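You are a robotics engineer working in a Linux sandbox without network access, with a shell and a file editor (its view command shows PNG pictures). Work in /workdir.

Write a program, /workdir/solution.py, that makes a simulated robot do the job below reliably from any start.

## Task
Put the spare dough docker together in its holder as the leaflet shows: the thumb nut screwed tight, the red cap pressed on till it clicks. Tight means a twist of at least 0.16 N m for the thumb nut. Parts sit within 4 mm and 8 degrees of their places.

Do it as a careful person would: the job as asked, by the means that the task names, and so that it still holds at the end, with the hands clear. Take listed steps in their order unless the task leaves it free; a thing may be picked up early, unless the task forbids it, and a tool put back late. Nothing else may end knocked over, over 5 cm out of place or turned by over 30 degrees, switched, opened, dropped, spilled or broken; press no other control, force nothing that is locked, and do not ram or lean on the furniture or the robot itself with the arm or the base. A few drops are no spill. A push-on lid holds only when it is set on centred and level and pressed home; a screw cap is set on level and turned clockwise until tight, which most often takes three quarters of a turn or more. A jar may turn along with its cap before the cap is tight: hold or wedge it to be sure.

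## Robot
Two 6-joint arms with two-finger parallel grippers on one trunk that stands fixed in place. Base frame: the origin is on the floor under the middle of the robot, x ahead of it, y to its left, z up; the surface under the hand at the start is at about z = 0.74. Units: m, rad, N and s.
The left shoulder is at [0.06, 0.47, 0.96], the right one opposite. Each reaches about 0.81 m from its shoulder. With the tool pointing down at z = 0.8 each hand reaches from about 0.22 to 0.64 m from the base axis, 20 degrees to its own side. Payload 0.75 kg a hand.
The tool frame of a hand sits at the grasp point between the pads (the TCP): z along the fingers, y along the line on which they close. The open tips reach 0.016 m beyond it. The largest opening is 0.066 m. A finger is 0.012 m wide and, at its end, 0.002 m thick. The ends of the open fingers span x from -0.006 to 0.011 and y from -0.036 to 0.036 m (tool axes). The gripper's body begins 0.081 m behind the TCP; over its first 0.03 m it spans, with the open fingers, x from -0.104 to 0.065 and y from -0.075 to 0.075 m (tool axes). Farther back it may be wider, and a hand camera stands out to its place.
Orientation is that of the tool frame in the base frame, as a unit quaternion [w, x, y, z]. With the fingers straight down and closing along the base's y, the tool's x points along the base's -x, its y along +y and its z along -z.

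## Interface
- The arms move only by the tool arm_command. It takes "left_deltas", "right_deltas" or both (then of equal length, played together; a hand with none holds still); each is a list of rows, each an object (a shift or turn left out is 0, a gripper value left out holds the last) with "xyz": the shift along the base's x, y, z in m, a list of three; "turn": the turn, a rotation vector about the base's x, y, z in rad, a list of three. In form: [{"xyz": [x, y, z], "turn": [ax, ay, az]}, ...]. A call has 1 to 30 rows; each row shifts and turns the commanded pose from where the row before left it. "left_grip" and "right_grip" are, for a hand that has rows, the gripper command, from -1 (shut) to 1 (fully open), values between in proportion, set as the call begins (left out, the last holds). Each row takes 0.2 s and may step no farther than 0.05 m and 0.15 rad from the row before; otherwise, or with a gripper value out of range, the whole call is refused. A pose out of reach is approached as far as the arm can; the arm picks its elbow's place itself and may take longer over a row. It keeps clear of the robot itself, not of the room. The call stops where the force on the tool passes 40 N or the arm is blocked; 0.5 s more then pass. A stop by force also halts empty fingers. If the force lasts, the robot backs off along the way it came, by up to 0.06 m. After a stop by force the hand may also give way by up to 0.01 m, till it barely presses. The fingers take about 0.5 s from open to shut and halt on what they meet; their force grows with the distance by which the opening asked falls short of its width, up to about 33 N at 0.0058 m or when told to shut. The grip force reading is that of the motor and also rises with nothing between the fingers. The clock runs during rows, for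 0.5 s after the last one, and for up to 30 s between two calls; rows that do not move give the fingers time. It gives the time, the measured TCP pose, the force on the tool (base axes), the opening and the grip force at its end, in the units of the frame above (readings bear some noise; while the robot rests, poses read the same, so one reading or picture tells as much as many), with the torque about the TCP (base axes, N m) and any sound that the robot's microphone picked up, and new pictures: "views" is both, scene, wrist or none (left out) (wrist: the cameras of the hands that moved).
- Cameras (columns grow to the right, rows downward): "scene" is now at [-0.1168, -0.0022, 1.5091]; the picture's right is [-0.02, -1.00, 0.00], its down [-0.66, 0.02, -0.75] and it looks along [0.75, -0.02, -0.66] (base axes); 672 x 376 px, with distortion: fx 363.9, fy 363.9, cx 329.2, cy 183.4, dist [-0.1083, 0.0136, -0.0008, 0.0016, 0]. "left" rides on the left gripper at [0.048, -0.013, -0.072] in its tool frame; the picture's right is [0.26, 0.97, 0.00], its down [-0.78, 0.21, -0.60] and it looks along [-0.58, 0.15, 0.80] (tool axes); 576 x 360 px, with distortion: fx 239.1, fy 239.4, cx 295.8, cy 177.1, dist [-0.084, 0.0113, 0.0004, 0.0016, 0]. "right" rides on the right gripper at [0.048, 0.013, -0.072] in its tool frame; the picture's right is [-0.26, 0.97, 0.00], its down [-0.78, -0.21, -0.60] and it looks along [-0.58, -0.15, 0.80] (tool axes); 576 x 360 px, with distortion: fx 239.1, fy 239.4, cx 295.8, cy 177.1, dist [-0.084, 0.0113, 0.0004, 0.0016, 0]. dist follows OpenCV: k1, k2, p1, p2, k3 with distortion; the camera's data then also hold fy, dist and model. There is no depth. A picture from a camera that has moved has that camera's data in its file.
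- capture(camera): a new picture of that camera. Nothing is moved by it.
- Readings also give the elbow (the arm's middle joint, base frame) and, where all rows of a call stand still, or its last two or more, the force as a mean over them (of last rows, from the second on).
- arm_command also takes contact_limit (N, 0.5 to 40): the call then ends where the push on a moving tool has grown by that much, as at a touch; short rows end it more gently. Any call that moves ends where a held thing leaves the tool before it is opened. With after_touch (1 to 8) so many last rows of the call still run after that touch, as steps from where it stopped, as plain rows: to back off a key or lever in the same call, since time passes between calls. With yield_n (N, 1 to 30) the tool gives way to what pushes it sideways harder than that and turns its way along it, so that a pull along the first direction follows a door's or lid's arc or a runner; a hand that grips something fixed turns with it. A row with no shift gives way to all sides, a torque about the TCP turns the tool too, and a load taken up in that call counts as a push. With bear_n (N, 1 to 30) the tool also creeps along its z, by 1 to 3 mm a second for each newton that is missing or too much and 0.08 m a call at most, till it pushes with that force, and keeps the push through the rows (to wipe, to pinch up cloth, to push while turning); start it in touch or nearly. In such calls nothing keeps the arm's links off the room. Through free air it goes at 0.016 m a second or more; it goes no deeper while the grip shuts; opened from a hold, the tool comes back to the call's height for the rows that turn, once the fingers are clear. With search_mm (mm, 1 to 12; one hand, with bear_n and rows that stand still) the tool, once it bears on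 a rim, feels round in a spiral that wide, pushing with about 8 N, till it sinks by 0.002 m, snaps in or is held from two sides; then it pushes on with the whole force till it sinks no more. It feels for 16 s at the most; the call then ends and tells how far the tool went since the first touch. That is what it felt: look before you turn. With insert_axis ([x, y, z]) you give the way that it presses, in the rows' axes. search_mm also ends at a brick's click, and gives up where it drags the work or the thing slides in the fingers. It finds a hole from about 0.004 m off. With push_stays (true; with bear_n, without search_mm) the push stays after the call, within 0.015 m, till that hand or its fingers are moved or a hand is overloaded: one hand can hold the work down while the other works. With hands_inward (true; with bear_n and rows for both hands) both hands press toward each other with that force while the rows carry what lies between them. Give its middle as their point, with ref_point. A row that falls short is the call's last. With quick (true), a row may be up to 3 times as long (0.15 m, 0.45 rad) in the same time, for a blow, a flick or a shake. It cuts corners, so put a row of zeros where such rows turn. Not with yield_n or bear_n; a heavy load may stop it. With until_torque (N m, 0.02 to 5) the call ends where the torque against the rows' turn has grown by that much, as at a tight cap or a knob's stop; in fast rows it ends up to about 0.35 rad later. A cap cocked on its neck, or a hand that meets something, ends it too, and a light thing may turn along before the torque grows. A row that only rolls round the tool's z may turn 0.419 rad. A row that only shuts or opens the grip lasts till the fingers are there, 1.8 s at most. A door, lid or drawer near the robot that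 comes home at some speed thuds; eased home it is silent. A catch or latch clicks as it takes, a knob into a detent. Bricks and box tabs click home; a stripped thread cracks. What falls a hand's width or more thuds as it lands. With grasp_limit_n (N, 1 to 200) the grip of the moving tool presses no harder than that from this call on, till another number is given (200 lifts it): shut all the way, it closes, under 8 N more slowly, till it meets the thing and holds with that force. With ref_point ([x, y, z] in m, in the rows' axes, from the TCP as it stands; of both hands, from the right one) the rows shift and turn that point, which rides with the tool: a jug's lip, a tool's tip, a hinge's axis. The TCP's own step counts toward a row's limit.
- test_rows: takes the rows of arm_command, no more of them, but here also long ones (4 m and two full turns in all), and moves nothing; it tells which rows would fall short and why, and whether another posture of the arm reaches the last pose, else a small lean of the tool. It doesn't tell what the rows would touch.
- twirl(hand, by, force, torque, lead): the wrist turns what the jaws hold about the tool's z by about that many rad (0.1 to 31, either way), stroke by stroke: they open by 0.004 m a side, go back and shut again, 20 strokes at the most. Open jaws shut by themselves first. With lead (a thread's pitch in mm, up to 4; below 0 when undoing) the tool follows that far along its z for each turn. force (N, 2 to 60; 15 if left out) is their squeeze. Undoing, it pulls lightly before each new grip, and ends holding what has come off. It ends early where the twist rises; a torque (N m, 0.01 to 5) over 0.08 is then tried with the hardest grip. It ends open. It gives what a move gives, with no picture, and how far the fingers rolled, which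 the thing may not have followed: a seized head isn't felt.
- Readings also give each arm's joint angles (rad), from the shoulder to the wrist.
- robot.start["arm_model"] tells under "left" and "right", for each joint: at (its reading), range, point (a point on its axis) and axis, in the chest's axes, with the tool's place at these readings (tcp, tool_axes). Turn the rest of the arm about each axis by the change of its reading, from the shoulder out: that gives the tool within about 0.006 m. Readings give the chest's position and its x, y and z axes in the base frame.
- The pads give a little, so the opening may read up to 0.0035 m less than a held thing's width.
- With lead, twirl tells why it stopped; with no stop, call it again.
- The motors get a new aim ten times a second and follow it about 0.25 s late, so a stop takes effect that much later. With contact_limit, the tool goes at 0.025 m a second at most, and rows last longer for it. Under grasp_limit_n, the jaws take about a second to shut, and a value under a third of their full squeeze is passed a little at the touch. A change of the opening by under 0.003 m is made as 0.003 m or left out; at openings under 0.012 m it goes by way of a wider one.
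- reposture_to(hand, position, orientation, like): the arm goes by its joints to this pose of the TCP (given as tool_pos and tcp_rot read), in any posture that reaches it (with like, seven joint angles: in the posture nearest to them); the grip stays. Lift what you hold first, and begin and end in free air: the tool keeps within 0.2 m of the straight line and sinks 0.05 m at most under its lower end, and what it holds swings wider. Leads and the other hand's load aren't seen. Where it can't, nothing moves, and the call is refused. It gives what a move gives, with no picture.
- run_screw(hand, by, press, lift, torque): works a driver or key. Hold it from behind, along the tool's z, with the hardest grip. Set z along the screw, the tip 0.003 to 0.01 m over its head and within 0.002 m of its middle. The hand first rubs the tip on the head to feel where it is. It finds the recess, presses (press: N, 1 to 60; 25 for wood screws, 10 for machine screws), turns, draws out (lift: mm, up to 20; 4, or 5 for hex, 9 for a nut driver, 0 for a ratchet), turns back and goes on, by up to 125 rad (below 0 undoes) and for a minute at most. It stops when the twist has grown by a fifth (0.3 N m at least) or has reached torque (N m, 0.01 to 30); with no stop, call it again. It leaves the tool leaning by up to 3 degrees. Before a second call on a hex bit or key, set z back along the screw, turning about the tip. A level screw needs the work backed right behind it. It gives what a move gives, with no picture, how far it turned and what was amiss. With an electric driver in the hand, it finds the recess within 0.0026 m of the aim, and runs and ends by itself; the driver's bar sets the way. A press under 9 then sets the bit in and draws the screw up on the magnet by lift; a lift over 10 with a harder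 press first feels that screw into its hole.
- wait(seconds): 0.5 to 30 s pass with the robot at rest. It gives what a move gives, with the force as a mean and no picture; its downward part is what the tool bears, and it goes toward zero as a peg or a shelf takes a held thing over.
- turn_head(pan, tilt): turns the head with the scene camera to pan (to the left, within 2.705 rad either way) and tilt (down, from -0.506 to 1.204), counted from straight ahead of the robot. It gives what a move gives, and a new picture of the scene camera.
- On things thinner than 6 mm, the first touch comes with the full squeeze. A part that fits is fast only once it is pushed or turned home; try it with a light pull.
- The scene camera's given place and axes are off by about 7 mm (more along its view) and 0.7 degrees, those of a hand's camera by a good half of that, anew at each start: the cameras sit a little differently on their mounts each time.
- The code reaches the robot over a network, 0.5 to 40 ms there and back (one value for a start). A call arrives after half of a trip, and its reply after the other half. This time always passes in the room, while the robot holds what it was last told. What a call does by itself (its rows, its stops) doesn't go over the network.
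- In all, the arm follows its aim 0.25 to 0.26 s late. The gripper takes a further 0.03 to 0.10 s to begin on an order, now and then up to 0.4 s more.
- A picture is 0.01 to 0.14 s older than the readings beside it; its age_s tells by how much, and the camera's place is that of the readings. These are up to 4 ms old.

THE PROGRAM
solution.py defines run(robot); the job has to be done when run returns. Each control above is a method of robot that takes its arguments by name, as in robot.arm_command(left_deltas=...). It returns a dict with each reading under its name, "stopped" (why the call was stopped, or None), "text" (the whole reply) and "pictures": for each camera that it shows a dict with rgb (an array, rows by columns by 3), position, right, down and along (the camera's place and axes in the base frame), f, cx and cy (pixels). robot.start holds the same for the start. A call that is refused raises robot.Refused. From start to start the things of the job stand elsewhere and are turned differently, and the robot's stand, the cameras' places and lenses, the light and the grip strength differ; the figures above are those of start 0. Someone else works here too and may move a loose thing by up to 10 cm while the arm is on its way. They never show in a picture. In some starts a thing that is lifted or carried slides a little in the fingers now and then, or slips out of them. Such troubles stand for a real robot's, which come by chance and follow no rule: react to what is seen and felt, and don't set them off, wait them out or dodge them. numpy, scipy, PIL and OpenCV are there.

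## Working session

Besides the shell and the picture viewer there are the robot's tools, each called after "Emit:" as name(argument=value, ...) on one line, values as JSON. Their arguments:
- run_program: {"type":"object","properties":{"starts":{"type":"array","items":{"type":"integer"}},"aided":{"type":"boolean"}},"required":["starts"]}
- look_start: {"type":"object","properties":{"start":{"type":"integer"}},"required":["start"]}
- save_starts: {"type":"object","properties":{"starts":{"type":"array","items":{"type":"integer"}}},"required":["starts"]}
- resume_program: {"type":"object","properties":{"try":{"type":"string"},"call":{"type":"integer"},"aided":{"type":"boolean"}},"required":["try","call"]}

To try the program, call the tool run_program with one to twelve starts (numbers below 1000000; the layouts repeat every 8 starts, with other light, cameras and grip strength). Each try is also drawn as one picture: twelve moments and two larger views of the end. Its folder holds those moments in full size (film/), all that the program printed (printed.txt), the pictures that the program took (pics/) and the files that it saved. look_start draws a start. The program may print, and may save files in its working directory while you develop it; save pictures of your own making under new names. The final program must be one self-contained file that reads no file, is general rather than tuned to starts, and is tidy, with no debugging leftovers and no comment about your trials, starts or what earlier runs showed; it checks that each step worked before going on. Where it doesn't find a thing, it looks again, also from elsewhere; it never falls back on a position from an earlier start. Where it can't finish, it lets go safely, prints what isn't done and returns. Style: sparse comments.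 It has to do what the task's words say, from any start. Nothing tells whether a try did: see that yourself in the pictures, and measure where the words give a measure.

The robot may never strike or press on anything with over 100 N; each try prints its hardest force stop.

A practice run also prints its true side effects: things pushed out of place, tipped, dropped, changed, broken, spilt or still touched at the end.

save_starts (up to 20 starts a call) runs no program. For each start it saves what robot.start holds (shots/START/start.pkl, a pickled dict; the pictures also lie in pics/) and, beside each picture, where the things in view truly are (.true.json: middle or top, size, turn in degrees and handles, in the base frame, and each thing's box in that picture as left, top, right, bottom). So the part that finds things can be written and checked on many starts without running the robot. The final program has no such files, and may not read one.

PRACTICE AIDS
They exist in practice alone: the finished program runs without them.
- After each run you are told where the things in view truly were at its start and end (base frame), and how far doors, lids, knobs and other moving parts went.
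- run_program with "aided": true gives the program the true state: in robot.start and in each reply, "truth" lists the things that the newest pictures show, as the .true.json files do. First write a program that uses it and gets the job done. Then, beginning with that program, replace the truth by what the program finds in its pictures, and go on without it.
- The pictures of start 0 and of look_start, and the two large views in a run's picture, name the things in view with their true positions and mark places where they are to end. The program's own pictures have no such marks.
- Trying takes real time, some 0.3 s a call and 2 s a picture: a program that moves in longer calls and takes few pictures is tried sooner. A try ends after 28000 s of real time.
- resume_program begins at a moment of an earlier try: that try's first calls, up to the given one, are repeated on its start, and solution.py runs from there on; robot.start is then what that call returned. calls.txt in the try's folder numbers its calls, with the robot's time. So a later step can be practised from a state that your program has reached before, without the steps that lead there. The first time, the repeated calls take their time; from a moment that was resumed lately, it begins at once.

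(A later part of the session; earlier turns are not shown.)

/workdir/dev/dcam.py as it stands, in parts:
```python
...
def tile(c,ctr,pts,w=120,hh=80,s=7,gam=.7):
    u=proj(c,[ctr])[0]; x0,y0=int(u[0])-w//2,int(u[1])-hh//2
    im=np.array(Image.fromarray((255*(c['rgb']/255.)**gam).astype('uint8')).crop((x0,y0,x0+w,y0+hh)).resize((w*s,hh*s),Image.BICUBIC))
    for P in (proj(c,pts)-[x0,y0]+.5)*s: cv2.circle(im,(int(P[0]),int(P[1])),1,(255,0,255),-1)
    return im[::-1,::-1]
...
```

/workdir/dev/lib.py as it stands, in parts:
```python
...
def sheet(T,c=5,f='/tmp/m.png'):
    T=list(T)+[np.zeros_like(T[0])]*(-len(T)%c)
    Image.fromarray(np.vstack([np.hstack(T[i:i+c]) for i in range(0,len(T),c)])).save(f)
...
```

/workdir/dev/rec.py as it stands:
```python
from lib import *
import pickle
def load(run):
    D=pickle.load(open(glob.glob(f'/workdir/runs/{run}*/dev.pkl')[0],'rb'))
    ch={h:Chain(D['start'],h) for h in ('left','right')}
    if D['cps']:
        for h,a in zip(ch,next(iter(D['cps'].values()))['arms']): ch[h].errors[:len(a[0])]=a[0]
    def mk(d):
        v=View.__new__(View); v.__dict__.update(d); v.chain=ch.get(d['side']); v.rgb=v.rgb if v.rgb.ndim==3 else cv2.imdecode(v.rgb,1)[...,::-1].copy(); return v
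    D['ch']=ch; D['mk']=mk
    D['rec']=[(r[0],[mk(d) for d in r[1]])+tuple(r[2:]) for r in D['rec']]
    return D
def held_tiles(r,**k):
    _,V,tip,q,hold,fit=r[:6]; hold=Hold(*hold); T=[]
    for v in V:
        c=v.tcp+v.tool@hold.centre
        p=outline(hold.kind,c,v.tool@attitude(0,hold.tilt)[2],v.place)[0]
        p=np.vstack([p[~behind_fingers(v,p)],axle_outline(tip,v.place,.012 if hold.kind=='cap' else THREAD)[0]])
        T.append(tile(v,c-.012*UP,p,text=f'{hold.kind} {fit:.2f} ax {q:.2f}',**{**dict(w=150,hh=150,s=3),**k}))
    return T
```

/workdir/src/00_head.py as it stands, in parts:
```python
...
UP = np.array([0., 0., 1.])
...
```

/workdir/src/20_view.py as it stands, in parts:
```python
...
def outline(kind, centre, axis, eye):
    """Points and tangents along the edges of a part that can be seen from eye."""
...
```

```bash
cd /workdir; awk '/^== 5 wheel/{p=1} p' runs/022_start44/printed.txt | cut -c1-200 | head -75
```

```text
== 5 wheel call 266 t 319 real 368
  lying #275 left [522.2 109.3 745.1] d[0.  1.9 0.1] ph 0.4 q 0.74 yaw 11 clr 4 T[ 4.8  0.7 -0.1] yaw -42.0 tilt 0
    sink #277 r377 [0.2 0.8 0.3] e[ 0  4  5  0  2 -5] F[-0.3 -0.2  0.5] Tz0.07 w44.2
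    shut (trim [ 0.  -0.6]) #279 r379 [0.6 1.3 1.2] e[-1 18  5  4  4  0] F[ 1.2 -0.2  0.2] Tz-0.04 w33.0
    carried True #282 r387 [-1.2  1.1 29.7] e[-3 11 11  1  8 -3] F[-9.5  0.1 -1. ] Tz0.00 w33.0
  sight #288 tip [528.1 -73.3 924.4] d[ 0.4  0.9 -0.2] q 0.97 hold [ 8.8 -0.  15.2] 47.1 d[ 0.7 -0.   1.2] -0.6 q 0.78 T[ 7.3  1.  -0.9] yaw -66.0 tilt 1
    above (trim [0.  0.3]) #293 r398 [ 0.  -0.3  0.6] e[ 4 23 10  2 -5 -1] F[ 5.7 -0.1  0.5] Tz-0.02 w33.0
    enter #294 r399 [-0.5 -0.3 -6.9] e[0 6 6 0 2 0] F[-0.2  0.2  1.1] Tz0.02 w33.0
    lower #295 r405 [ 1.5 -1.1 75.4] e[  1 -11  -6   5   8  -4] F[-12.4   0.3  15.3] Tz-0.01 w33.0
   ! 296 arm_command ['stopped in row 6 (left hand): the force on the tool passed its limit at 45 N (the readings are from after the stop); the commanded pose is now the measured one'] [536.9 -61.9 92
SETBACK the left arm stopped: stopped in row 6 (left hand): the force on the tool passed its limit at 45 N (the readings are from after the stop); the commanded pose is now the measured one
== 5 wheel call 303 t 363 real 421
  seated #313 [ 2.4  2.3 -0.4] q 0.40 T[6.9 2.3 1. ] yaw -69.0 tilt 1 | frame T[5.  3.2 0. ] yaw -89.0 tilt 1
  STOCK off [0, -1, 0, 0, 0]
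  lying #323 left [665.6  92.  744.5] d[-0.5  0.1 -0.5] ph 0.1 q 0.76 yaw 9 clr 4 T[5.4 3.  0.5] yaw -68.0 tilt 0
    sink #325 r441 [-0.6  0.8 -1.3] e[ 0  6  4  4  6 -2] F[-0.9  0.1  3. ] Tz0.01 w44.2
    shut (trim [-0. -1.]) #327 r443 [0.2 1.6 0.8] e[-1 21  4  0  3  3] F[-4.6  0.3  0.7] Tz-0.03 w33.0
    carried True #330 r451 [-2.4 -1.3 30.2] e[ 0 -1 33 -1 -7  2] F[-5.2  0.4 -0.4] Tz-0.02 w33.0
  sight #336 tip [528.5 -74.  924. ] d[ 0.8 -0.1 -0.4] q 0.89 hold [ 8.9 -0.  15.2] 48.1 d[ 0.3 -0.   0.6] 0.2 q 0.76 T[ 7.   0.6 -1.1] yaw -96.0 tilt 1
    above (trim [0.1 0.2]) #340 r461 [ 0.1 -0.2  5.5] e[-4 23  2  0 13  4] F[-4.4 -0.6  0.6] Tz0.01 w33.0
    enter #341 r462 [-0.1 -0.2 -6. ] e[ 0  6  6  0 -1 -2] F[ 0.7 -0.1  0.9] Tz0.03 w33.0
    lower #342 r471 [ 0.5 -0.4 75.5] e[  0 -12  -5   2  13  -3] F[-14.3   0.1  15. ] Tz-0.02 w33.0
   ! 343 arm_command ['stopped in row 8 (left hand): the force on the tool passed its limit at 48 N (the readings are from after the stop); the commanded pose is now the measured one'] [537.4 -60.9 92
SETBACK the left arm stopped: stopped in row 8 (left hand): the force on the tool passed its limit at 48 N (the readings are from after the stop); the commanded pose is now the measured one
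== 5 wheel call 350 t 419 real 493
  seated #360 [ 3.7  0.2 -1.4] q 0.35 T[ 6.5  4.  -0. ] yaw -68.0 tilt 0 | frame T[5.  3.2 0. ] yaw -89.0 tilt 0
  STOCK off [0, -2, 0, 0, 0]
  lying #370 left [602.8 234.9 744.1] d[ 0.1  0.9 -0.9] ph -0.0 q 0.74 yaw 3 clr 4 T[4.2 2.1 0.9] yaw -35.0 tilt 0
    sink #372 r513 [-0.  -1.1  0.1] e[  0   5   5 -21   0  16] F[-0.5  0.7  1.7] Tz-0.02 w44.2
    shut (trim [0.3 0.5]) #374 r515 [ 0.2 -0.7  0.8] e[ 0 19  7  6 -1 -2] F[1.9 1.2 0.6] Tz-0.03 w33.0
    carried True #377 r523 [-0.7 -0.5 28.5] e[-3 11 17  2 -1 -3] F[-9.  -0.5 -3. ] Tz0.02 w33.0
  sight #383 tip [528.2 -73.1 924.4] d[-0.8  0.4  0.4] q 0.93 hold [ 8.9  0.  15.1] 47.9 d[-0.   0.   0.6] -0.3 q 0.79 T[ 7.6  0.9 -1.2] yaw -66.0 tilt 1
    above (trim [-0.1 -0.1]) #387 r534 [0.1 0.1 0.2] e[-4 22  8  0 -1  0] F[5.6 1.1 0.9] Tz-0.01 w33.0
    enter #388 r536 [ -0.2  -0.5 -10. ] e[ 0 10  8  4 -2  0] F[-3.6 -0.6 -0.4] Tz-0.01 w33.0
    lower #389 r545 [-1.8  1.  52.3] e[-1 13  0 -2 11  4] F[-2.1  0.3  1.3] Tz0.00 w33.0
    lower #390 r563 [-0.5 -1.1 19.4] e[  0   9  -5  10  11 -12] F[ 0.8 -0.6  2.5] Tz-0.01 w33.0
    lower #391 r581 [ 1.4 -0.7 18.5] e[  1 -25  -2   1  19  -2] F[-29.7   0.8  23.8] Tz0.05 w33.0
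  seated #397 [ 3.1  1.5 -0.3] q 0.33 T[ 6.8  2.1 -0. ] yaw -69.0 tilt 1 | frame T[5.  3.2 0. ] yaw -89.0 tilt 1
SETBACK the wheel is not on its seat
== 5 wheel call 398 t 476 real 595
  seated #408 [ 1.8 -1.7 -0.1] q 0.28 T[ 6.8  2.1 -0. ] yaw -69.0 tilt 1 | frame T[5.  3.2 0. ] yaw -89.0 tilt 1
  STOCK off [0, -3, 0, 0, 0]
  lying #418 left [469.4 273.8 744.5] d[-0.1  0.3 -0.5] ph 0.9 q 0.74 yaw -1 clr 4 T[3.6 1.2 0.5] yaw -71.0 tilt 0
    sink #420 r623 [ 0.7 -1.3  1. ] e[ 3  0  5  9  7 -4] F[-0.7  0.7  1.6] Tz-0.04 w44.2
    sink #421 r625 [ 0.3 -0.6 -0.3] e[ 1  3  5 10  2 -8] F[-0.8 -0.4  2.3] Tz-0.03 w44.2
    shut (trim [-0.9  0.8]) #423 r627 [ 0.8 -0.3  0.8] e[  2  13   3  12  12 -11] F[-1.6  0.5  0.1] Tz-0.01 w33.0
    carried True #426 r639 [-1.  -0.4 30.1] e[-1  8 18 -3  0  2] F[-9.6 -0.1 -2.7] Tz0.03 w33.0
  sight #432 tip [527.9 -73.4 924.8] d[-0.  -0.5  0.4] q 0.91 hold [ 8.8 -0.1 15.6] 46.9 d[ 1.  -0.1  0.5] -0.1 q 0.74 T[ 7.2  1.5 -1.1] yaw -96.0 tilt 1
    above (trim [0. 0.]) #434 r650 [0.2 0.  6.1] e[-2 23  7 -1  5  0] F[-2.5 -0.5 -0.8] Tz0.07 w33.0
    enter #435 r654 [-1.4  0.5 -5.1] e[-1 -2 16  3 -2 -6] F[2.1 0.3 1.8] Tz0.00 w33.0
    lower #436 r664 [-1.4 -0.1 61.2] e[-1  7  1  9  9 -6] F[1.5 0.5 2.2] Tz-0.01 w33.0
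    lower #437 r673 [-0. -0. 29.] e[-1  9 -8  7 11 -8] F[ 2.1 -0.1  3.1] Tz0.00 w33.0
   ! 438 arm_command ['stopped in row 7 (left hand): the force on the tool passed its limit at 50 N (the readings are from after the stop); the commanded pose is now the measured one'] [538.  -60.2 87
SETBACK the left arm stopped: stopped in row 7 (left hand): the force on the tool passed its limit at 50 N (the readings are from after the stop); the commanded pose is now the measured one
== 5 wheel call 445 t 532 real 701
  seated #455 [-0.8 -3.6  0.4] q 0.23 T[ 7.1  2.4 -0. ] yaw -69.0 tilt 1 | frame T[5.  3.2 0. ] yaw -89.0 tilt 1
  STOCK off [0, -4, 0, 0, 0]
  STOCK off [0, -4, 0, 0, 0]
SETBACK no wheel was found within reach
== 5 wheel call 504 t 590 real 754
  STOCK off [0, -4, 0, 0, 0]
  STOCK off [0, -4, 0, 0, 0]
SETBACK no wheel was found within reach
Traceback (most recent call last):
  File "solution.py", line 1297, in run
    try: (EXPERIMENT or Job.work)(job)
         ~~~~~~~~~~~~~~~~~~~~~~~~^^^^^
  File "solution.py", line 1203, in work
    self.persist(self.mount, kind)
    ~~~~~~~~~~~~^^^^^^^^^^^^^^^^^^
  File "solution.py", line 1197, in persist
    raise Trouble(reason)
<run_path>.Trouble: no wheel was found within reach
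                                                                                                                                                                                                        
FAILED at 5: Trouble(Setback('no wheel was found within reach')) calls 552 clock 635.6 real 796
```

```bash
cd /workdir; grep -B12 -A6 "force on the tool passed.*\]$" runs/022_start{45,47}/printed.txt -h | cut -c1-200
```

```text
    lower #258 r330 [ 0.5  0.  15.2] e[ 0  5 -2  3  2 -4] F[0.7 0.4 2.4] Tz-0.03 w20.6
    lower #259 r334 [0.8 0.2 1.8] e[  1   2  -1 -30   0  31] F[4.  0.1 2.8] Tz-0.06 w20.6
  seated #265 [1.7 0.7 0.4] q 0.93 T[-2.5 -3.7  0.4] yaw -60.0 tilt 1 | frame T[-4.3 -4.9  0. ] yaw -89.0 tilt 1
== 5 wheel call 266 t 310 real 342
  lying #275 left [546.3 163.5 745.8] d[-0.7  1.4  0.8] ph 0.4 q 0.68 yaw -3 clr 4 T[-1.3 -6.5 -0.8] yaw -21.0 tilt 0
    sink #278 r352 [-0.4  0.2 -1.5] e[ 0  6  6 -9  4  9] F[-1.  -0.1  3.1] Tz0.00 w44.1
    shut (trim [-0.5 -0.5]) #280 r354 [0.5 0.3 0.4] e[ 0 17  5  5  0 -5] F[1.1 1.5 0.2] Tz-0.06 w33.1
    carried True #283 r362 [-1.8 -0.5 30.2] e[ 0  3 27 -6 -5  2] F[-9.2  0.2 -1.5] Tz-0.01 w33.1
  sight #289 tip [538.9 -68.3 922.3] d[ 1.7  0.5 -1.5] q 0.80 hold [ 8.9  0.1 15.4] 47.3 d[0.5 0.1 0. ] -0.5 q 0.62 T[-3.4 -4.6  1.1] yaw -36.0 tilt 1
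    above (trim [-0.3  0. ]) #291 r370 [ 0.5 -0.   5.3] e[ 0 23  5  0 -5  0] F[ 4.  -0.6  0.7] Tz-0.02 w33.1
    enter #292 r371 [-1.3  0.1 -6.7] e[ 0 -1 19  0 -3  0] F[0.3 0.4 1.5] Tz0.01 w33.1
    lower #293 r378 [ 0.6  0.  73.8] e[  1 -11  -9  -3  17   0] F[-13.8   0.5  14.1] Tz-0.01 w33.1
   ! 294 arm_command ['stopped in row 6 (left hand): the force on the tool passed its limit at 49 N (the readings are from after the stop); the commanded pose is now the measured one'] [533.1 -68.3 92
SETBACK the left arm stopped: stopped in row 6 (left hand): the force on the tool passed its limit at 49 N (the readings are from after the stop); the commanded pose is now the measured one
== 5 wheel call 301 t 352 real 393
  seated #311 [-2.6  0.7  1.1] q 0.66 T[-4.9 -2.7  1. ] yaw -36.0 tilt 1 | frame T[-4.3 -4.9  0. ] yaw -89.0 tilt 1
== 6 spacer call 312 t 364 real 402
  lying #321 right [ 517.5 -335.3  745.2] d[-0.2 -0.4  0.7] ph 0.0 q 0.84 yaw 0 clr 4 T[-4.5 -3.7 -1.2] yaw -69.0 tilt 0
    sink #324 r412 [-0.3  0.1  0.1] e[ 0  5  6 -5 -3  4] F[-1.9 -0.4  4.1] Tz-0.09 w34.5
--
    lower #340 r459 [-1.1  0.8 12.2] e[  0   5   6  12  -2 -17] F[0.  0.1 2.6] Tz0.05 w20.8
    lower #341 r464 [-1.   1.  -2.4] e[ 1  5  1  2  4 -2] F[2.6 0.8 1.9] Tz0.04 w20.8
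  seated #347 [-1.3 -0.2 -0.6] q 0.91 T[-3.1  1.5  0.6] yaw -45.0 tilt 1 | frame T[-2.8  2.6  0. ] yaw -89.0 tilt 1
== 7 wheel call 348 t 404 real 477
  lying #357 left [652.6 117.  745.3] d[0.2 2.2 0.3] ph 0.4 q 0.72 yaw -15 clr 4 T[-1.6  1.  -0.3] yaw -91.0 tilt 0
    sink #359 r487 [-0.2  0.7 -1.3] e[0 7 4 3 2 0] F[-6.  -0.4  6.2] Tz0.00 w44.0
    shut (trim [ 0. -1.]) #361 r490 [1.4 1.6 0.5] e[  0  22   5  11  -5 -12] F[1.9 0.3 0.1] Tz-0.07 w32.8
    carried False #364 r499 [-1.9  0.2 34.6] e[-3 33  8  4  3 -6] F[ 8.4 -0.1 -1.3] Tz-0.02 w32.8
  sight #370 tip [536.8  25.1 922.7] d[ 0.7 -1.3  0.8] q 0.86 hold [ 9. -0. 15.] 48.2 d[ 0.6 -0.   0.4] -0.3 q 0.69 T[-1.1  2.7  0.1] yaw -90.0 tilt 0
    above (trim [ 0.3 -0.3]) #376 r513 [-0.   0.3  7.1] e[ 0 21  6 -3 -1  3] F[ 3.2 -0.2 -0.9] Tz0.00 w32.8
    enter #377 r516 [-3.   0.7 -6.9] e[ 0  0 16 -3  1  2] F[-2.4  1.1  0.9] Tz0.01 w32.8
    lower #378 r530 [ 0.8  0.1 55.7] e[  1 -16  -4  -6  11   1] F[-16.5   0.4  15.3] Tz-0.03 w32.8
   ! 379 arm_command ['stopped in row 8 (left hand): the force on the tool passed its limit at 47 N (the readings are from after the stop); the commanded pose is now the measured one'] [527.8  24.4 91
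SETBACK the left arm stopped: stopped in row 8 (left hand): the force on the tool passed its limit at 47 N (the readings are from after the stop); the commanded pose is now the measured one
== 7 wheel call 386 t 450 real 552
  seated #396 [-1.4  2.1  0.9] q 0.77 T[-1.8  3.9  0.2] yaw -88.0 tilt 1 | frame T[-2.8  2.6  0. ] yaw -89.0 tilt 1
== 8 spacer call 397 t 461 real 566
  lying #406 right [ 375.1 -163.4  743.8] d[-0.1  0.2 -0.7] ph 0.0 q 0.95 yaw -0 clr 4 T[-1.1  1.4  0.2] yaw -41.0 tilt 0
    sink #409 r585 [-0.3  1.  -0.4] e[ 2  6  6  5 -1 -2] F[-3.  -0.3  5. ] Tz-0.01 w34.8
```

```bash
cd /workdir; cat > /tmp/t4.py <<'E'
import sys; sys.path.insert(0,'/workdir/dev')
from rec import *
T=[]
D=load('022_start44')
R=[r for r in D['rec'] if r[0]=='seated']
for r in R[3:7]:
    _,V,kind,place,q,seat=r
    for v in V:
        T.append(tile(v,place,outline(kind,place,UP,v.place)[0],w=200,hh=150,s=2,text=f'{kind} {v.chain.side} {q:.2f}'))
sheet(T,3)
E
python3 /tmp/t4.py; grep -h "^    lower" runs/0{19,21,22}*/printed.txt | python3 -c "
import sys,re,numpy as np
n=0
for l in sys.stdin:
    F=np.array(re.search(r'F\[(.*?)\]',l)[1].split(),float); n+=1
    if F[2]>8: print(l.rstrip()[:120])
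print(n)"
```

```text
    lower #162 r197 [-0.9 -0.4 -0.5] e[-1  3 14  8 13 -9] F[-17.3  -0.4   8.6] Tz-0.01 w20.7
    lower #435 r647 [-0.2 -0.1 -0.9] e[ -1   6  -5   9  10 -10] F[-3.7 -0.1  8.6] Tz0.00 w33.0
    lower #459 r610 [ 1.3 -0.2 37.6] e[  1 -12   0  -2   1   1] F[-11.2   0.2  14.1] Tz0.00 w32.8
    lower #289 r369 [-0.4 -0.  -1.2] e[ 0  4  0  2  4 -7] F[-6.5  0.2 11.5] Tz-0.01 w32.8
    lower #295 r405 [ 1.5 -1.1 75.4] e[  1 -11  -6   5   8  -4] F[-12.4   0.3  15.3] Tz-0.01 w33.0
    lower #342 r471 [ 0.5 -0.4 75.5] e[  0 -12  -5   2  13  -3] F[-14.3   0.1  15. ] Tz-0.02 w33.0
    lower #391 r581 [ 1.4 -0.7 18.5] e[  1 -25  -2   1  19  -2] F[-29.7   0.8  23.8] Tz0.05 w33.0
    lower #293 r378 [ 0.6  0.  73.8] e[  1 -11  -9  -3  17   0] F[-13.8   0.5  14.1] Tz-0.01 w33.1
    lower #219 r261 [ 1.5 -0.1 93.1] e[  1 -16  -6  -3  11   5] F[-16.4  -0.2  16.8] Tz0.02 w32.8
    lower #298 r388 [ 0.8  0.3 74.3] e[  0 -19   0  -4   6   5] F[-13.2  -0.2  17. ] Tz0.03 w32.8
    lower #378 r530 [ 0.8  0.1 55.7] e[  1 -16  -4  -6  11   1] F[-16.5   0.4  15.3] Tz-0.03 w32.8
    lower #274 r395 [-1.2  0.6  3.9] e[  1  -7   5 -35   7  34] F[-7.9 -0.   8.8] Tz-0.05 w32.6
    lower #352 r513 [ 1.2 -0.5 55.4] e[  1 -19  -8   5  17  -8] F[-21.6   0.7  18.9] Tz0.00 w32.9
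    lower #207 r267 [ 2.5  1.3 28.1] e[ -4 -18   3  82  -3 -92] F[-10.5   1.2  14.7] Tz-0.04 w7.4
    lower #208 r272 [ 6.5  1.7 20.3] e[ -4 -23  -6  78  -4 -77] F[-6.5  0.6 16.2] Tz-0.02 w7.4
    lower #209 r279 [ 6.2  1.2 19.7] e[  -4  -22   -4  113   -7 -114] F[-7.2 -0.1 17.1] Tz0.02 w7.4
1103
```

View /tmp/m.png

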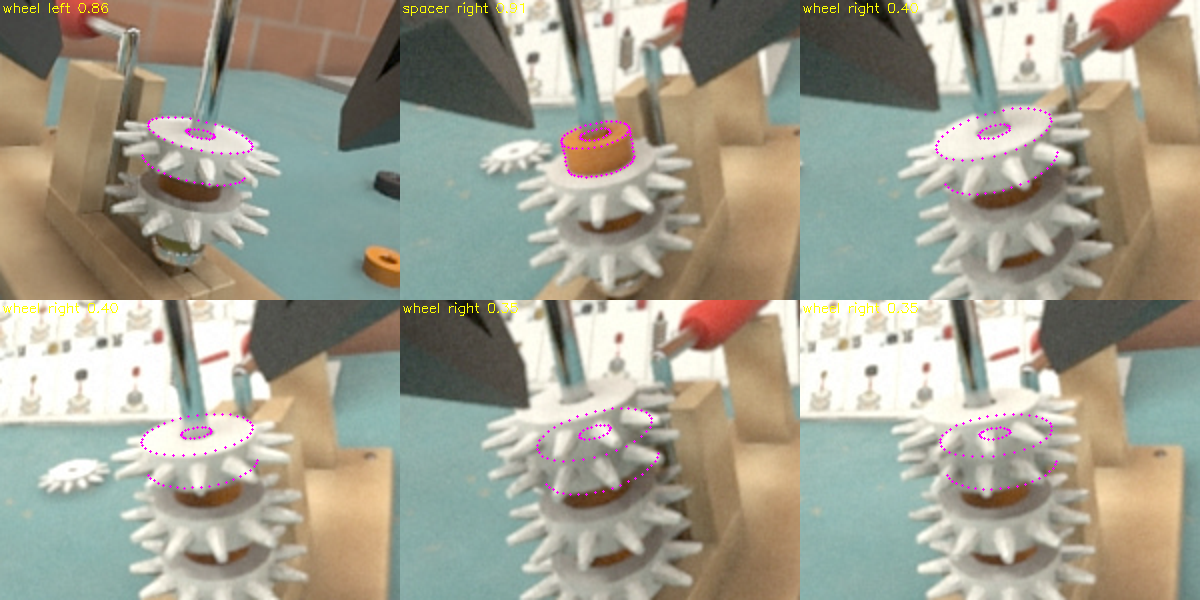

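```bash
cd /workdir
awk '/^== 13 nut/{p=1} p' runs/022_start49/printed.txt | cut -c1-170 > /tmp/n49.txt; head -22 /tmp/n49.txt; echo ...; grep -n -E "seated|SETBACK|==" /tmp/n49.txt; grep "swing 0" /tmp/n49.txt | sed -E 's/.*twist ([-0-9.]+) #([0-9]+) r[0-9]+ (\[[^]]*\]).*F(\[[^]]*\]).* w(.*)/\1/' | tr '\n' ' '
```

```text
== 13 nut call 565 t 678 real 998
  lying #574 right [ 518.5 -325.7  745.6] d[ 0.4 -0.7 -0.4] ph 0.0 q 0.78 yaw 0 clr 4 T[3.5 5.7 0.4] yaw -118.0 tilt 0
    sink #577 r1008 [-0.6 -0.2  0.2] e[ 0  4  5 -2  2  2] F[-2.4  0.3  4.5] Tz-0.05 w42.8
    shut (trim [0.8 0.3]) #579 r1010 [-0.1 -0.1  0.4] e[ 0 18  4 -2  2  0] F[-0.2 -0.  -0.5] Tz-0.02 w28.2
    carried True #582 r1020 [-0.4 -0.4 30.2] e[-3 11 12  3  2 -4] F[-7.5  1.5 -0.9] Tz-0.01 w28.2
  sight #588 tip [529.3  22.8 924.7] d[ 0.2  0.1 -0. ] q 0.89 hold [ 4.6 -0.  12.7] 46.3 d[ 0.3 -0.   0.6] -0.2 q 0.85 T[ 5.4  5.1 -1.5] yaw -88.0 tilt 0
    above (trim [ 0.4 -0.3]) #591 r1031 [-0.3  0.3  5. ] e[ 0 22  5  0 10  0] F[ 4.2 -0.2  0.4] Tz0.01 w28.2
    enter #592 r1036 [-0.5  0.2 -1.6] e[ 0 -3 11 -2 -6  1] F[-2.8 -0.   4. ] Tz-0.02 w28.2
    enter #593 r1059 [-0.4  0.2 -6.6] e[ 0  5  1  0  5 -1] F[ 0.2 -0.1  1.5] Tz0.03 w28.2
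    lower #594 r1091 [ 0.3  0.3 -1.7] e[ 0  7 -4  6  5 -3] F[1.7 0.2 6.1] Tz0.06 w28.2
  seated #600 [-0.3  0.1  0.9] q 0.89 T[ 4.7  5.2 -0.5] yaw -90.0 tilt 1 | frame T[2.5 3.4 0. ] yaw -89.0 tilt 1
== 13 nut call 601 t 719 real 1109
  seated #611 [0.8 2.7 4.7] q 0.80 T[4.7 5.2 3.3] yaw -90.0 tilt 1 | frame T[2.5 3.4 0. ] yaw -89.0 tilt 1
    swing 55 twist -0.12 #613 r1124 [-1.  -2.4 -3.5] e[ -1   2  25   4 -10  -2] F[-6.5  1.4  0.2] Tz-0.09 w42.8
    swing 0 twist 0.00 #614 r1126 [-1.2  0.3 -0.6] e[  4  37   2 -18   7  19] F[ 5.7 -0.4 -0.8] Tz0.00 w42.8
    swing 55 twist -0.02 #615 r1128 [-0.8 -0.7 -3.9] e[-3 12  6  8  4 -4] F[-6.   1.7  0.2] Tz0.01 w42.8
    swing 0 twist 0.01 #616 r1180 [-0.4 -0.1  6. ] e[ 3 27  4 -2  1 -8] F[ 4.6 -0.2  2.4] Tz0.01 w28.6
    swing -55 twist 0.14 #617 r1219 [-0.1 -0.4  5. ] e[  3 -10  26   5 -10   4] F[-11.2  -1.5   4.9] Tz0.09 w28.6
    swing 55 twist -0.15 #618 r1255 [-0.6 -1.6 -4.1] e[ -2   3  27   1 -13   2] F[-7.9  2.  -1. ] Tz-0.11 w43.5
    swing 0 twist 0.04 #619 r1293 [-0.7 -0.4  6.9] e[  4  26  -2 -11  15   0] F[-1.1 -0.4  1.8] Tz0.04 w28.9
    swing -55 twist 0.18 #620 r1329 [-0.3 -0.3  5.7] e[ 2 -8 22  9 -4  3] F[-10.7  -2.3   5.7] Tz0.12 w28.9
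    swing 55 twist -0.12 #621 r1359 [-1.3 -1.3 -3.8] e[ -3  -1  30   5 -12   0] F[-7.9  2.3  0.3] Tz-0.08 w42.8
...
1:== 13 nut call 565 t 678 real 998
11:  seated #600 [-0.3  0.1  0.9] q 0.89 T[ 4.7  5.2 -0.5] yaw -90.0 tilt 1 | frame T[2.5 3.4 0. ] yaw -89.0 tilt 1
12:== 13 nut call 601 t 719 real 1109
13:  seated #611 [0.8 2.7 4.7] q 0.80 T[4.7 5.2 3.3] yaw -90.0 tilt 1 | frame T[2.5 3.4 0. ] yaw -89.0 tilt 1
113:  seated #717 [1.3 3.7 0.6] q 0.81 T[5.9 6.4 0. ] yaw -91.0 tilt 1 | frame T[3.5 3.4 0. ] yaw -91.0 tilt 1
114:SETBACK the nut is not tight
115:== 13 nut call 718 t 1119 real 4176
116:  seated #728 [ 0.7  4.2 -2.6] q 0.82 T[ 5.9  6.4 -3.7] yaw -91.0 tilt 1 | frame T[3.5 3.4 0. ] yaw -91.0 tilt 1
216:  seated #834 [ 1.2 -0.6  0.7] q 0.82 T[5.2 2.2 0. ] yaw -91.0 tilt 1 | frame T[3.5 3.4 0. ] yaw -91.0 tilt 1
217:SETBACK the nut is not tight
218:== 13 nut call 835 t 1497 real 7322
219:  seated #845 [-0.3  0.2 -2.8] q 0.82 T[ 5.2  2.2 -3.7] yaw -91.0 tilt 1 | frame T[3.5 3.4 0. ] yaw -91.0 tilt 1
319:  seated #951 [ 0.6 -0.3  1. ] q 0.88 T[5.5 2.  0. ] yaw -91.0 tilt 1 | frame T[3.5 3.4 0. ] yaw -91.0 tilt 1
320:SETBACK the nut is not tight
321:== 13 nut call 952 t 1872 real 10133
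322:  seated #962 [-0.1  0.2 -2.3] q 0.81 T[ 5.5  2.  -3.7] yaw -91.0 tilt 1 | frame T[3.5 3.4 0. ] yaw -91.0 tilt 1
422:  seated #1068 [ 1.  -0.7  1.1] q 0.84 T[5.6 1.9 0. ] yaw -91.0 tilt 1 | frame T[3.5 3.4 0. ] yaw -91.0 tilt 1
423:SETBACK the nut is not tight
424:== 13 nut call 1069 t 2250 real 13060
425:  seated #1079 [ 0.7 -0.5 -2.8] q 0.85 T[ 5.6  1.9 -3.7] yaw -91.0 tilt 1 | frame T[3.5 3.4 0. ] yaw -91.0 tilt 1
436:  seated #1096 [ 0.4 -2.3  1. ] q 0.89 T[4.9 0.4 0. ] yaw -91.0 tilt 0 | frame T[3.5 2.4 0. ] yaw -91.0 tilt 0
437:== 14 cap call 1097 t 2305 real 13334
445:  seated #1127 [-0.7 -0.5  1.8] q 0.98 T[4.4 5.  0.5] yaw -44.0 tilt 0 | frame T[3.5 2.4 0. ] yaw -90.0 tilt 0
446:== 14 cap call 1128 t 2340 real 13373
447:  seated #1138 [0.1 2.8 1.4] q 0.95 T[4.4 5.  0.5] yaw -44.0 tilt 0 | frame T[3.5 2.4 0. ] yaw -90.0 tilt 0
0.00 0.01 0.04 0.03 0.04 -0.01 0.00 -0.01 -0.00 -0.03 0.05 -0.07 -0.05 0.01 0.00 0.05 -0.05 0.04 0.00 -0.03 0.14 0.03 -0.02 -0.03 -0.03 0.21 0.09 0.10 0.05 0.13 0.14 0.12 0.34 0.02 0.03 0.20 -0.02 0.05 -0.10 -0.01 0.11 0.11 0.11 0.08 0.09 0.11 0.08 0.04 0.12 0.09 0.10 0.03 0.15 0.09 0.11 0.14 0.10 0.08 0.01 0.13 0.10 0.02 0.12 0.11 0.09 0.11 0.16 0.02 -0.03 0.02 0.04 -0.05 -0.02 -0.05 -0.01 0.08 0.10 0.07 0.05 0.03 0.12 0.11 0.05 0.10 0.10 0.15 0.07 0.09 0.09 0.07 0.07 0.12 0.08 0.12 0.13 0.02 0.13 0.06 0.06 0.05 0.12 -0.01 0.00 0.01 -0.02 0.00 -0.03 0.06 -0.02 0.00 -0.03 0.11 0.12 0.08 0.06 0.11 0.13 0.06 0.07 0.13 0.07 0.08 0.05 0.12 0.12 0.07 0.07 0.10 0.12 0.10 0.11 0.10 0.09 0.10 0.13 -0.02 -0.01 0.30 0.23 0.24 
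```

```bash
cd /workdir; for s in 30 38 40 37 45 46 47 50 51 54; do echo -n "$s: "; awk '/^== 13 nut/{p=1} p' runs/022_start$s/printed.txt | grep -E "swing 0|SETBACK" | sed -E 's/.*twist ([-0-9.]+) #.*/\1/; s/SETBACK.*/|/' | sed 's/0\./\./' | tr '\n' ' '; echo; done;  grep -B8 -A4 "^   ! 666" runs/022_start54/printed.txt | cut -c1-170;  grep -B5 -A1 -E "^   ! (690|714)" runs/022_start54/printed.txt | cut -c1-170
```

```text
30: -.01 .01 -.03 -.04 -.05 -.02 .03 .03 -.01 -.01 -.01 .02 -.00 .00 .02 .03 .01 -.02 .01 .01 .01 .03 -.00 .25 .16 .20 .26 
38: -.01 -.05 .02 -.02 .00 -.02 .01 .04 .01 -.00 -.03 .02 .01 .02 -.02 .05 .03 .04 .03 -.01 -.02 .05 .03 .07 .02 .15 .20 .27 .26 
40: -.04 .03 .01 .06 .01 .03 .02 .05 .04 .05 .01 .01 .01 -.03 .00 .03 .06 .02 .03 .03 .03 .46 .45 
37: .00 -.02 -.01 .00 -.02 -.02 .02 -.03 .01 -.04 -.00 .01 .04 .04 -.01 .01 .02 .00 -.05 .00 -.02 .10 -.01 -.01 .29 .25 
45: .01 -.05 -.02 .05 -.06 -.03 .04 -.05 -.05 -.02 -.04 .07 -.05 -.04 -.00 -.01 .01 -.01 -.02 .01 .00 .17 .26 .15 .24 .28 
46: .02 .02 -.01 -.01 -.02 .05 -.01 -.05 .03 .03 -.04 -.00 -.00 -.04 .02 .01 -.05 .02 -.00 -.01 .03 .07 .09 .10 .22 .34 .27 
47: -.04 .03 .05 .05 .04 .02 .03 .01 .01 .02 .03 .00 .07 .03 .01 .04 -.02 .01 .01 .03 .18 .06 .24 .55 
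50: -.02 .04 -.02 -.00 .00 .00 .02 -.00 -.00 -.02 .01 -.00 .01 .04 .02 .04 .01 -.00 -.04 .03 .06 .25 .30 
51: -.02 .02 .02 .02 .03 .02 .04 -.01 .02 .07 -.02 .03 -.00 .03 .02 .03 .02 -.01 .00 .00 .07 .26 .26 
54: -.01 .01 .03 .02 -.05 -.04 .03 -.02 -.02 .03 .00 .02 .01 -.02 -.01 .00 .03 -.05 -.02 .06 .01 -.04 .02 .06 -.10 .02 .24 .23 | -.00 -.01 .32 | .03 .00 .10 | .01 .01 .07 .10 .10 .17 .24 .33 .22 .22 .22 .22 .22 .20 .19 .20 .25 
    swing -55 twist 0.36 #658 r2891 [2.7 3.2 4.5] e[  2   3   4  -5  -5 -20] F[-5.5 -1.6  5. ] Tz0.33 w28.7
    swing 55 twist -0.13 #659 r2901 [-0.8 -0.8 -3.5] e[ 2  5 20  0 -8 -2] F[-6.1  1.3 -1.2] Tz-0.10 w42.7
    swing 0 twist 0.24 #660 r2934 [1.1 2.2 6.5] e[ 1 29 -8  8 14 -5] F[6.2 0.1 0.6] Tz0.24 w28.3
    swing -55 twist 0.44 #661 r2965 [2.1 3.3 5. ] e[  3   0   8  -8  -6 -21] F[-4.  -1.   5.7] Tz0.42 w28.6
    swing 55 twist -0.13 #662 r2978 [-0.1 -1.2 -3.5] e[ 2 11  9 -4 -1  5] F[-6.   1.4  0.7] Tz-0.10 w42.6
    swing 0 twist 0.23 #663 r3012 [-0.5  2.   6.1] e[ 1 25  5  4  0 -1] F[2.5 0.9 0.2] Tz0.23 w28.3
    swing -55 twist 0.41 #664 r3043 [1.7 3.8 4.8] e[  3  -4  16  -9 -11 -17] F[-4.  -1.6  4.1] Tz0.39 w28.7
    swing 55 twist -0.12 #665 r3053 [-1.1 -1.5 -3.6] e[ 1  7 17 -2 -3 -2] F[-5.5  2.4 -0.1] Tz-0.09 w42.7
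   ! 666 arm_command ['stopped in row 10 (right hand): the force on the tool passed its limit at 48 N (the readings are from after the stop); the commanded pose is now th
SETBACK the right arm stopped: stopped in row 10 (right hand): the force on the tool passed its limit at 48 N (the readings are from after the stop); the commanded pose i
    swing 0 twist -0.00 #668 r3080 [ 4.3  2.6 13.6] e[  1  25 -16   6   6  -7] F[ 6.3  0.1 -1.2] Tz0.00 w42.7
== 13 nut call 674 t 986 real 3085
  seated #684 [ 0.9  2.5 -3.4] q 0.90 T[-2.3  0.6 -3.7] yaw -97.0 tilt 0 | frame T[-5.1 -1.5  0. ] yaw -89.0 tilt 0
  seated #684 [ 0.9  2.5 -3.4] q 0.90 T[-2.3  0.6 -3.7] yaw -97.0 tilt 0 | frame T[-5.1 -1.5  0. ] yaw -89.0 tilt 0
    swing 55 twist -0.16 #686 r3096 [-0.5 -2.1 -2.8] e[-1  8 16  3 -4  0] F[-6.2  1.6 -0.6] Tz-0.13 w42.7
    swing 0 twist -0.01 #687 r3098 [-0.8 -0.1 -0.8] e[-3 38 -1  6  8 -6] F[ 5.2 -0.7 -1.2] Tz-0.01 w42.7
    swing 55 twist -0.13 #688 r3100 [-0.5 -0.6 -2.5] e[ 3  7 14 -3 -3  5] F[-6.6  2.3  1.4] Tz-0.09 w42.7
    swing 0 twist 0.32 #689 r3129 [2.2 3.5 7.6] e[  2  29  -2  20  -7 -36] F[ 9.5 -1.   0. ] Tz0.31 w27.9
   ! 690 arm_command ['stopped in row 10 (right hand): the held thing left the tool; the commanded pose is now the measured one'] [538.7 -84.5 904.1]
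SETBACK the right arm stopped: stopped in row 10 (right hand): the held thing left the tool; the commanded pose is now the measured one
--
  seated #708 [ 0.4  1.7 -3.1] q 0.86 T[-2.2  0.  -3.7] yaw -98.0 tilt 1 | frame T[-5.1 -2.5  0. ] yaw -91.0 tilt 1
    swing 55 twist -0.11 #710 r3208 [-1.1 -0.4 -2.9] e[ 2  5 20  0 -5 -1] F[-6.3  1.1 -0.2] Tz-0.08 w42.6
    swing 0 twist 0.00 #711 r3210 [-1.6  0.4 -0.2] e[-2 34  4  5  6 -3] F[ 6.4 -0.2 -0.5] Tz0.00 w42.6
    swing 55 twist -0.16 #712 r3212 [-1.2 -0.9 -3.1] e[ 0  6 19  4 -2  0] F[-6.9  1.5  0.4] Tz-0.12 w42.6
    swing 0 twist 0.10 #713 r3243 [1.2 2.7 7.4] e[ 2 28 -4  2  6 -5] F[5.5 1.  0. ] Tz0.11 w27.9
   ! 714 arm_command ['stopped in row 10 (right hand): the held thing left the tool; the commanded pose is now the measured one'] [540.1 -84.3 903.2]
SETBACK the right arm stopped: stopped in row 10 (right hand): the held thing left the tool; the commanded pose is now the measured one
```

```bash
cd /workdir; sed -n '70,112p;140,150p;424,436p' /tmp/n49.txt | cut -c5-140
```

```text
swing 55 twist -0.12 #669 r2799 [-1.  -2.6 -4.5] e[ 1  8 17  3 -3  4] F[-7.6  1.9 -0.6] Tz-0.08 w42.8
swing 0 twist -0.03 #670 r2833 [-1.5  0.5  6.5] e[  1  23   8   5   4 -15] F[-3.7  0.4  2.2] Tz-0.03 w28.9
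swing -55 twist 0.17 #671 r2865 [ 1.  -0.2  5. ] e[ 2 -3 15  8 -5 -2] F[-9.  -2.2  6.1] Tz0.12 w28.6
swing 55 twist -0.14 #672 r2883 [-1.1 -1.6 -4.6] e[ -1   4  26   1 -10   7] F[-7.2  1.8  0.3] Tz-0.10 w43.5
swing 0 twist 0.14 #673 r2915 [-0.   0.6  6.7] e[ 1 27 -1  6  8 -7] F[ 4.2 -0.5  0.8] Tz0.14 w29.2
swing -55 twist 0.32 #674 r2943 [ 3.  -4.5  5.1] e[ 11  -3  16   8 -18  14] F[ 1.6 -2.5  2.6] Tz0.32 w27.9
swing 55 twist -0.16 #675 r2961 [-1.1 -2.4 -4.4] e[ 0  7 18  2 -4  1] F[-8.6  2.6  0.6] Tz-0.11 w42.8
swing 0 twist 0.03 #676 r2997 [-0.3  2.9  5.7] e[ -1  28  -1 -11   9   0] F[ 4.6  0.4 -0.8] Tz0.03 w28.6
swing -55 twist 0.37 #677 r3032 [ 1.5 -2.6  0.9] e[  8   1  19   5 -15   9] F[-2.8 -2.6  1.5] Tz0.35 w26.9
swing 55 twist -0.14 #678 r3060 [-1.1 -1.1 -4.5] e[-3  5 21  5 -7  0] F[-8.   2.6 -0.3] Tz-0.10 w42.8
swing 0 twist -0.02 #679 r3104 [0.6 3.  5.2] e[ -1  31  -3 -14   6   4] F[ 4.  -0.3 -0.3] Tz-0.02 w28.6
swing -55 twist 0.23 #680 r3151 [ 1.4 -5.5  1. ] e[11 10  0  4  2 10] F[-5.5 -3.2  1.2] Tz0.20 w26.2
swing 55 twist -0.10 #681 r3178 [-0.6 -1.2 -5. ] e[-2 10 14  6 -4 -4] F[-8.6  2.3  0.5] Tz-0.06 w43.2
swing 0 twist -0.03 #682 r3234 [0.8 2.5 5.5] e[ -2  31  -2   5   3 -15] F[6.3 0.2 1.2] Tz-0.03 w28.2
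swing -55 twist 0.13 #683 r3291 [ 2.6 -4.9  1.8] e[10  7  7 11 -8  5] F[ 0.1 -2.9  3.1] Tz0.12 w26.2
swing 55 twist -0.16 #684 r3304 [-1.  -1.3 -4.5] e[ -3   3  26   4 -11   3] F[-8.8  2.9  0.4] Tz-0.11 w43.2
swing 0 twist -0.03 #685 r3346 [0.3 2.9 4.4] e[-2 32 -2 -4  5 -3] F[ 4.9 -0.3  0.2] Tz-0.03 w28.2
swing -55 twist 0.32 #686 r3380 [ 1.7 -4.   1.7] e[ 9  3 12  6 -9 15] F[-3.1 -3.   0.5] Tz0.30 w26.9
swing 55 twist -0.14 #687 r3405 [-1.5 -0.8 -3. ] e[-3 -1 28  6 -9  6] F[-7.6  2.3 -0.3] Tz-0.10 w42.8
swing 0 twist 0.21 #688 r3433 [2.3 0.1 6.5] e[  1  33  -5  13  -2 -10] F[13.7 -0.7 -2.9] Tz0.21 w27.9
swing -55 twist 0.26 #689 r3475 [  1.5 -15.7   3.5] e[26  1 13 10 -8 10] F[-3.4 -4.2  2. ] Tz0.23 w25.2
swing 55 twist -0.13 #690 r3506 [-1.3 -0.9 -4.3] e[-2  7 17  6 -2  1] F[-7.4  1.1  0. ] Tz-0.09 w43.2
swing 0 twist 0.09 #691 r3544 [0.5 3.  6.1] e[-2 30 -3 -9  7  4] F[ 6.5 -0.   1.1] Tz0.09 w28.2
swing -55 twist 0.20 #692 r3584 [ 1.8 -6.6  1.6] e[ 13   4  12   6 -10   4] F[-5.  -3.3  2.4] Tz0.17 w25.8
swing 55 twist -0.11 #693 r3611 [-0.6 -0.2 -4.3] e[-4  8 16  4 -5 -4] F[-8.7  2.1 -0.3] Tz-0.07 w42.8
swing 0 twist 0.10 #694 r3640 [0.2 3.2 5.9] e[-3 29 -3  1  9 -7] F[ 4.7  0.4 -1. ] Tz0.10 w28.2
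swing -55 twist 0.22 #695 r3669 [ 1.8 -8.   2.9] e[ 15  -1  18   9 -14   0] F[-2.9 -4.4  2. ] Tz0.19 w25.8
swing 55 twist -0.13 #696 r3695 [-0.7 -1.  -4.7] e[-3  8 16  6 -5 -3] F[-7.4  1.8  0.1] Tz-0.09 w42.8
swing 0 twist 0.05 #697 r3724 [1.  3.2 6. ] e[ -3  30  -1   6   1 -15] F[ 6.5 -0.6  2.4] Tz0.05 w28.2
swing -55 twist 0.15 #698 r3758 [ 2.5 -7.9  2.7] e[16  5  5  2 -8  6] F[-2.6 -3.3  3.5] Tz0.13 w25.8
swing 55 twist -0.12 #699 r3775 [-1.7 -2.2 -4. ] e[  0  -1  35  -2 -13   8] F[-8.3  1.8  0. ] Tz-0.08 w42.8
swing 0 twist 0.13 #700 r3817 [0.4 2.9 6.8] e[ -1  28  -1 -11   6   5] F[ 4.6 -0.2  0.8] Tz0.13 w28.2
swing -55 twist 0.25 #701 r3855 [ 3.4 -8.6  6. ] e[ 16  -3  15  14 -17   7] F[-0.1 -3.3  3.7] Tz0.24 w25.8
swing 55 twist -0.13 #702 r3876 [-0.5 -1.3 -3.8] e[-1  8 16  0 -4 -1] F[-7.4  2.  -0.5] Tz-0.09 w42.8
swing 0 twist 0.14 #703 r3911 [-0.1  3.1  5.9] e[ -3  28   1   6   4 -15] F[ 5.5 -0.3 -0.2] Tz0.14 w28.2
swing -55 twist 0.38 #704 r3945 [ 2.2 -3.5  2.1] e[ 8  6  6  8 -7 26] F[-2.6 -3.3  1.9] Tz0.36 w26.5
swing 55 twist -0.14 #705 r3969 [-1.6 -1.5 -3.8] e[-1  2 26  3 -7 -1] F[-7.4  2.6 -0.5] Tz-0.10 w42.5
swing 0 twist 0.12 #706 r4006 [0.6 2.8 6. ] e[ -1  30  -4 -16   8   9] F[6.2 0.7 0.2] Tz0.12 w28.2
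swing -55 twist 0.30 #707 r4043 [ 3.2 -9.5  5. ] e[18  4  1  7 -7 15] F[-4.  -2.9  3.2] Tz0.27 w25.5
swing 55 twist -0.09 #708 r4064 [-1.2 -0.8 -5.1] e[-3  7 21  5 -6  3] F[-7.2  2.4  0.3] Tz-0.05 w42.5
swing 0 twist 0.34 #709 r4099 [2.6 0.7 6.8] e[ 1 33 -8  5  2  4] F[13.1 -0.9 -3.7] Tz0.34 w27.5
swing -55 twist 0.35 #710 r4133 [  2.  -15.1   4.3] e[25  1 10 11 -8 12] F[-3.6 -4.6  3.4] Tz0.32 w24.8
swing 0 twist 0.02 #712 r4171 [-1.5 -0.9 -1.1] e[-1 37  2  4  8 -6] F[ 6.5  0.2 -1.8] Tz0.02 w42.8
swing 55 twist -0.15 #753 r4862 [-1.4 -1.5 -5.1] e[-2  5 23  4 -7  0] F[-7.9  2.6  0.1] Tz-0.11 w43.2
swing 0 twist 0.11 #754 r4899 [ 0.5 -0.   5.5] e[ 3 29  2 -7 -2  2] F[ 3.9 -0.7 -0.9] Tz0.11 w28.2
swing -55 twist 0.41 #755 r4935 [ 3.3 -5.3  2.2] e[ 12   8   3   5 -10  24] F[-2.4 -3.2  2.2] Tz0.39 w26.9
swing 55 twist -0.11 #756 r4965 [-0.9 -1.7 -4. ] e[-2  7 16  6 -4  1] F[-6.7  1.3  0.4] Tz-0.08 w42.8
swing 0 twist 0.08 #757 r5006 [-0.  -0.2  5.5] e[  2  29  -1   5   7 -12] F[ 6.3 -0.3 -1.1] Tz0.08 w28.2
swing -55 twist -0.02 #758 r5055 [ 3.3 -5.6  1.9] e[ 11   9   4  13 -10   0] F[ 8.8 -0.2  5.3] Tz0.02 w27.2
swing 55 twist -0.10 #759 r5084 [-0.7 -1.6 -4.4] e[ 0 11 12  1 -1  3] F[-5.6  1.5  0.6] Tz-0.07 w43.2
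swing 0 twist 0.09 #760 r5121 [ 0.3 -0.3  5.5] e[  2  29   4   5  -4 -12] F[ 6.9 -0.8  0.4] Tz0.09 w28.2
swing -55 twist 0.37 #761 r5166 [ 2.8 -5.   1.8] e[11  9  2  8 -6 16] F[-1.  -3.4  1.5] Tz0.35 w26.9
swing 55 twist -0.14 #762 r5183 [-1.  -1.5 -4.3] e[-2  6 20  5 -6  1] F[-7.4  1.9 -0.3] Tz-0.10 w42.8
swing 0 twist 0.11 #763 r5220 [ 1.  -0.1  5.4] e[  4  32  -3 -21   3  16] F[ 5.7 -0.5  0.5] Tz0.11 w28.2
3 nut call 1069 t 2250 real 13060
ated #1079 [ 0.7 -0.5 -2.8] q 0.85 T[ 5.6  1.9 -3.7] yaw -91.0 tilt 1 | frame T[3.5 3.4 0. ] yaw -91.0 tilt 1
swing 55 twist -0.14 #1081 r13070 [-0.9 -1.2 -5. ] e[-1 10 16  2 -3  1] F[-7.7  2.1  0.6] Tz-0.10 w42.5
swing 0 twist -0.01 #1082 r13073 [-1.   1.4 -1. ] e[  1  38   0 -13   9  12] F[ 7.4 -1.4 -1.3] Tz-0.02 w42.5
swing 55 twist -0.12 #1083 r13075 [-0.9 -0.6 -4. ] e[-3  7 18  3 -5  1] F[-8.3  2.3  0.4] Tz-0.08 w42.5
swing 0 twist 0.30 #1084 r13108 [ 3.1 -4.   6.5] e[  7  36 -12  20   4 -17] F[17.2 -0.9 -5.6] Tz0.30 w27.9
swing -55 twist 0.21 #1085 r13153 [  0.1 -12.9   0.1] e[ 23   0  21   4 -10   0] F[-6.4 -4.2  2.2] Tz0.17 w26.5
swing 55 twist -0.10 #1086 r13188 [-0.5 -0.8 -4.3] e[-4  7 18  7 -8  2] F[-5.4  1.5  0.3] Tz-0.07 w43.2
swing 0 twist 0.23 #1087 r13216 [ 3.3 -4.3  6. ] e[ 9 36 -7 -6 -7 11] F[19.3 -1.1 -2.5] Tz0.22 w27.9
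swing -55 twist 0.15 #1088 r13253 [  0.6 -10.9   0.6] e[20  7  5  0  1 10] F[-4.3 -3.1  2. ] Tz0.12 w26.5
swing 55 twist -0.15 #1089 r13280 [-0.8 -1.6 -3.9] e[ -1  11   9   6   2 -11] F[-8.1  2.3 -0.3] Tz-0.11 w42.5
swing 0 twist 0.24 #1090 r13311 [ 3.  -4.6  6.2] e[  9  35  -5   3 -10   2] F[16.9 -1.  -3.8] Tz0.24 w27.9
ated #1096 [ 0.4 -2.3  1. ] q 0.89 T[4.9 0.4 0. ] yaw -91.0 tilt 0 | frame T[3.5 2.4 0. ] yaw -91.0 tilt 0
```

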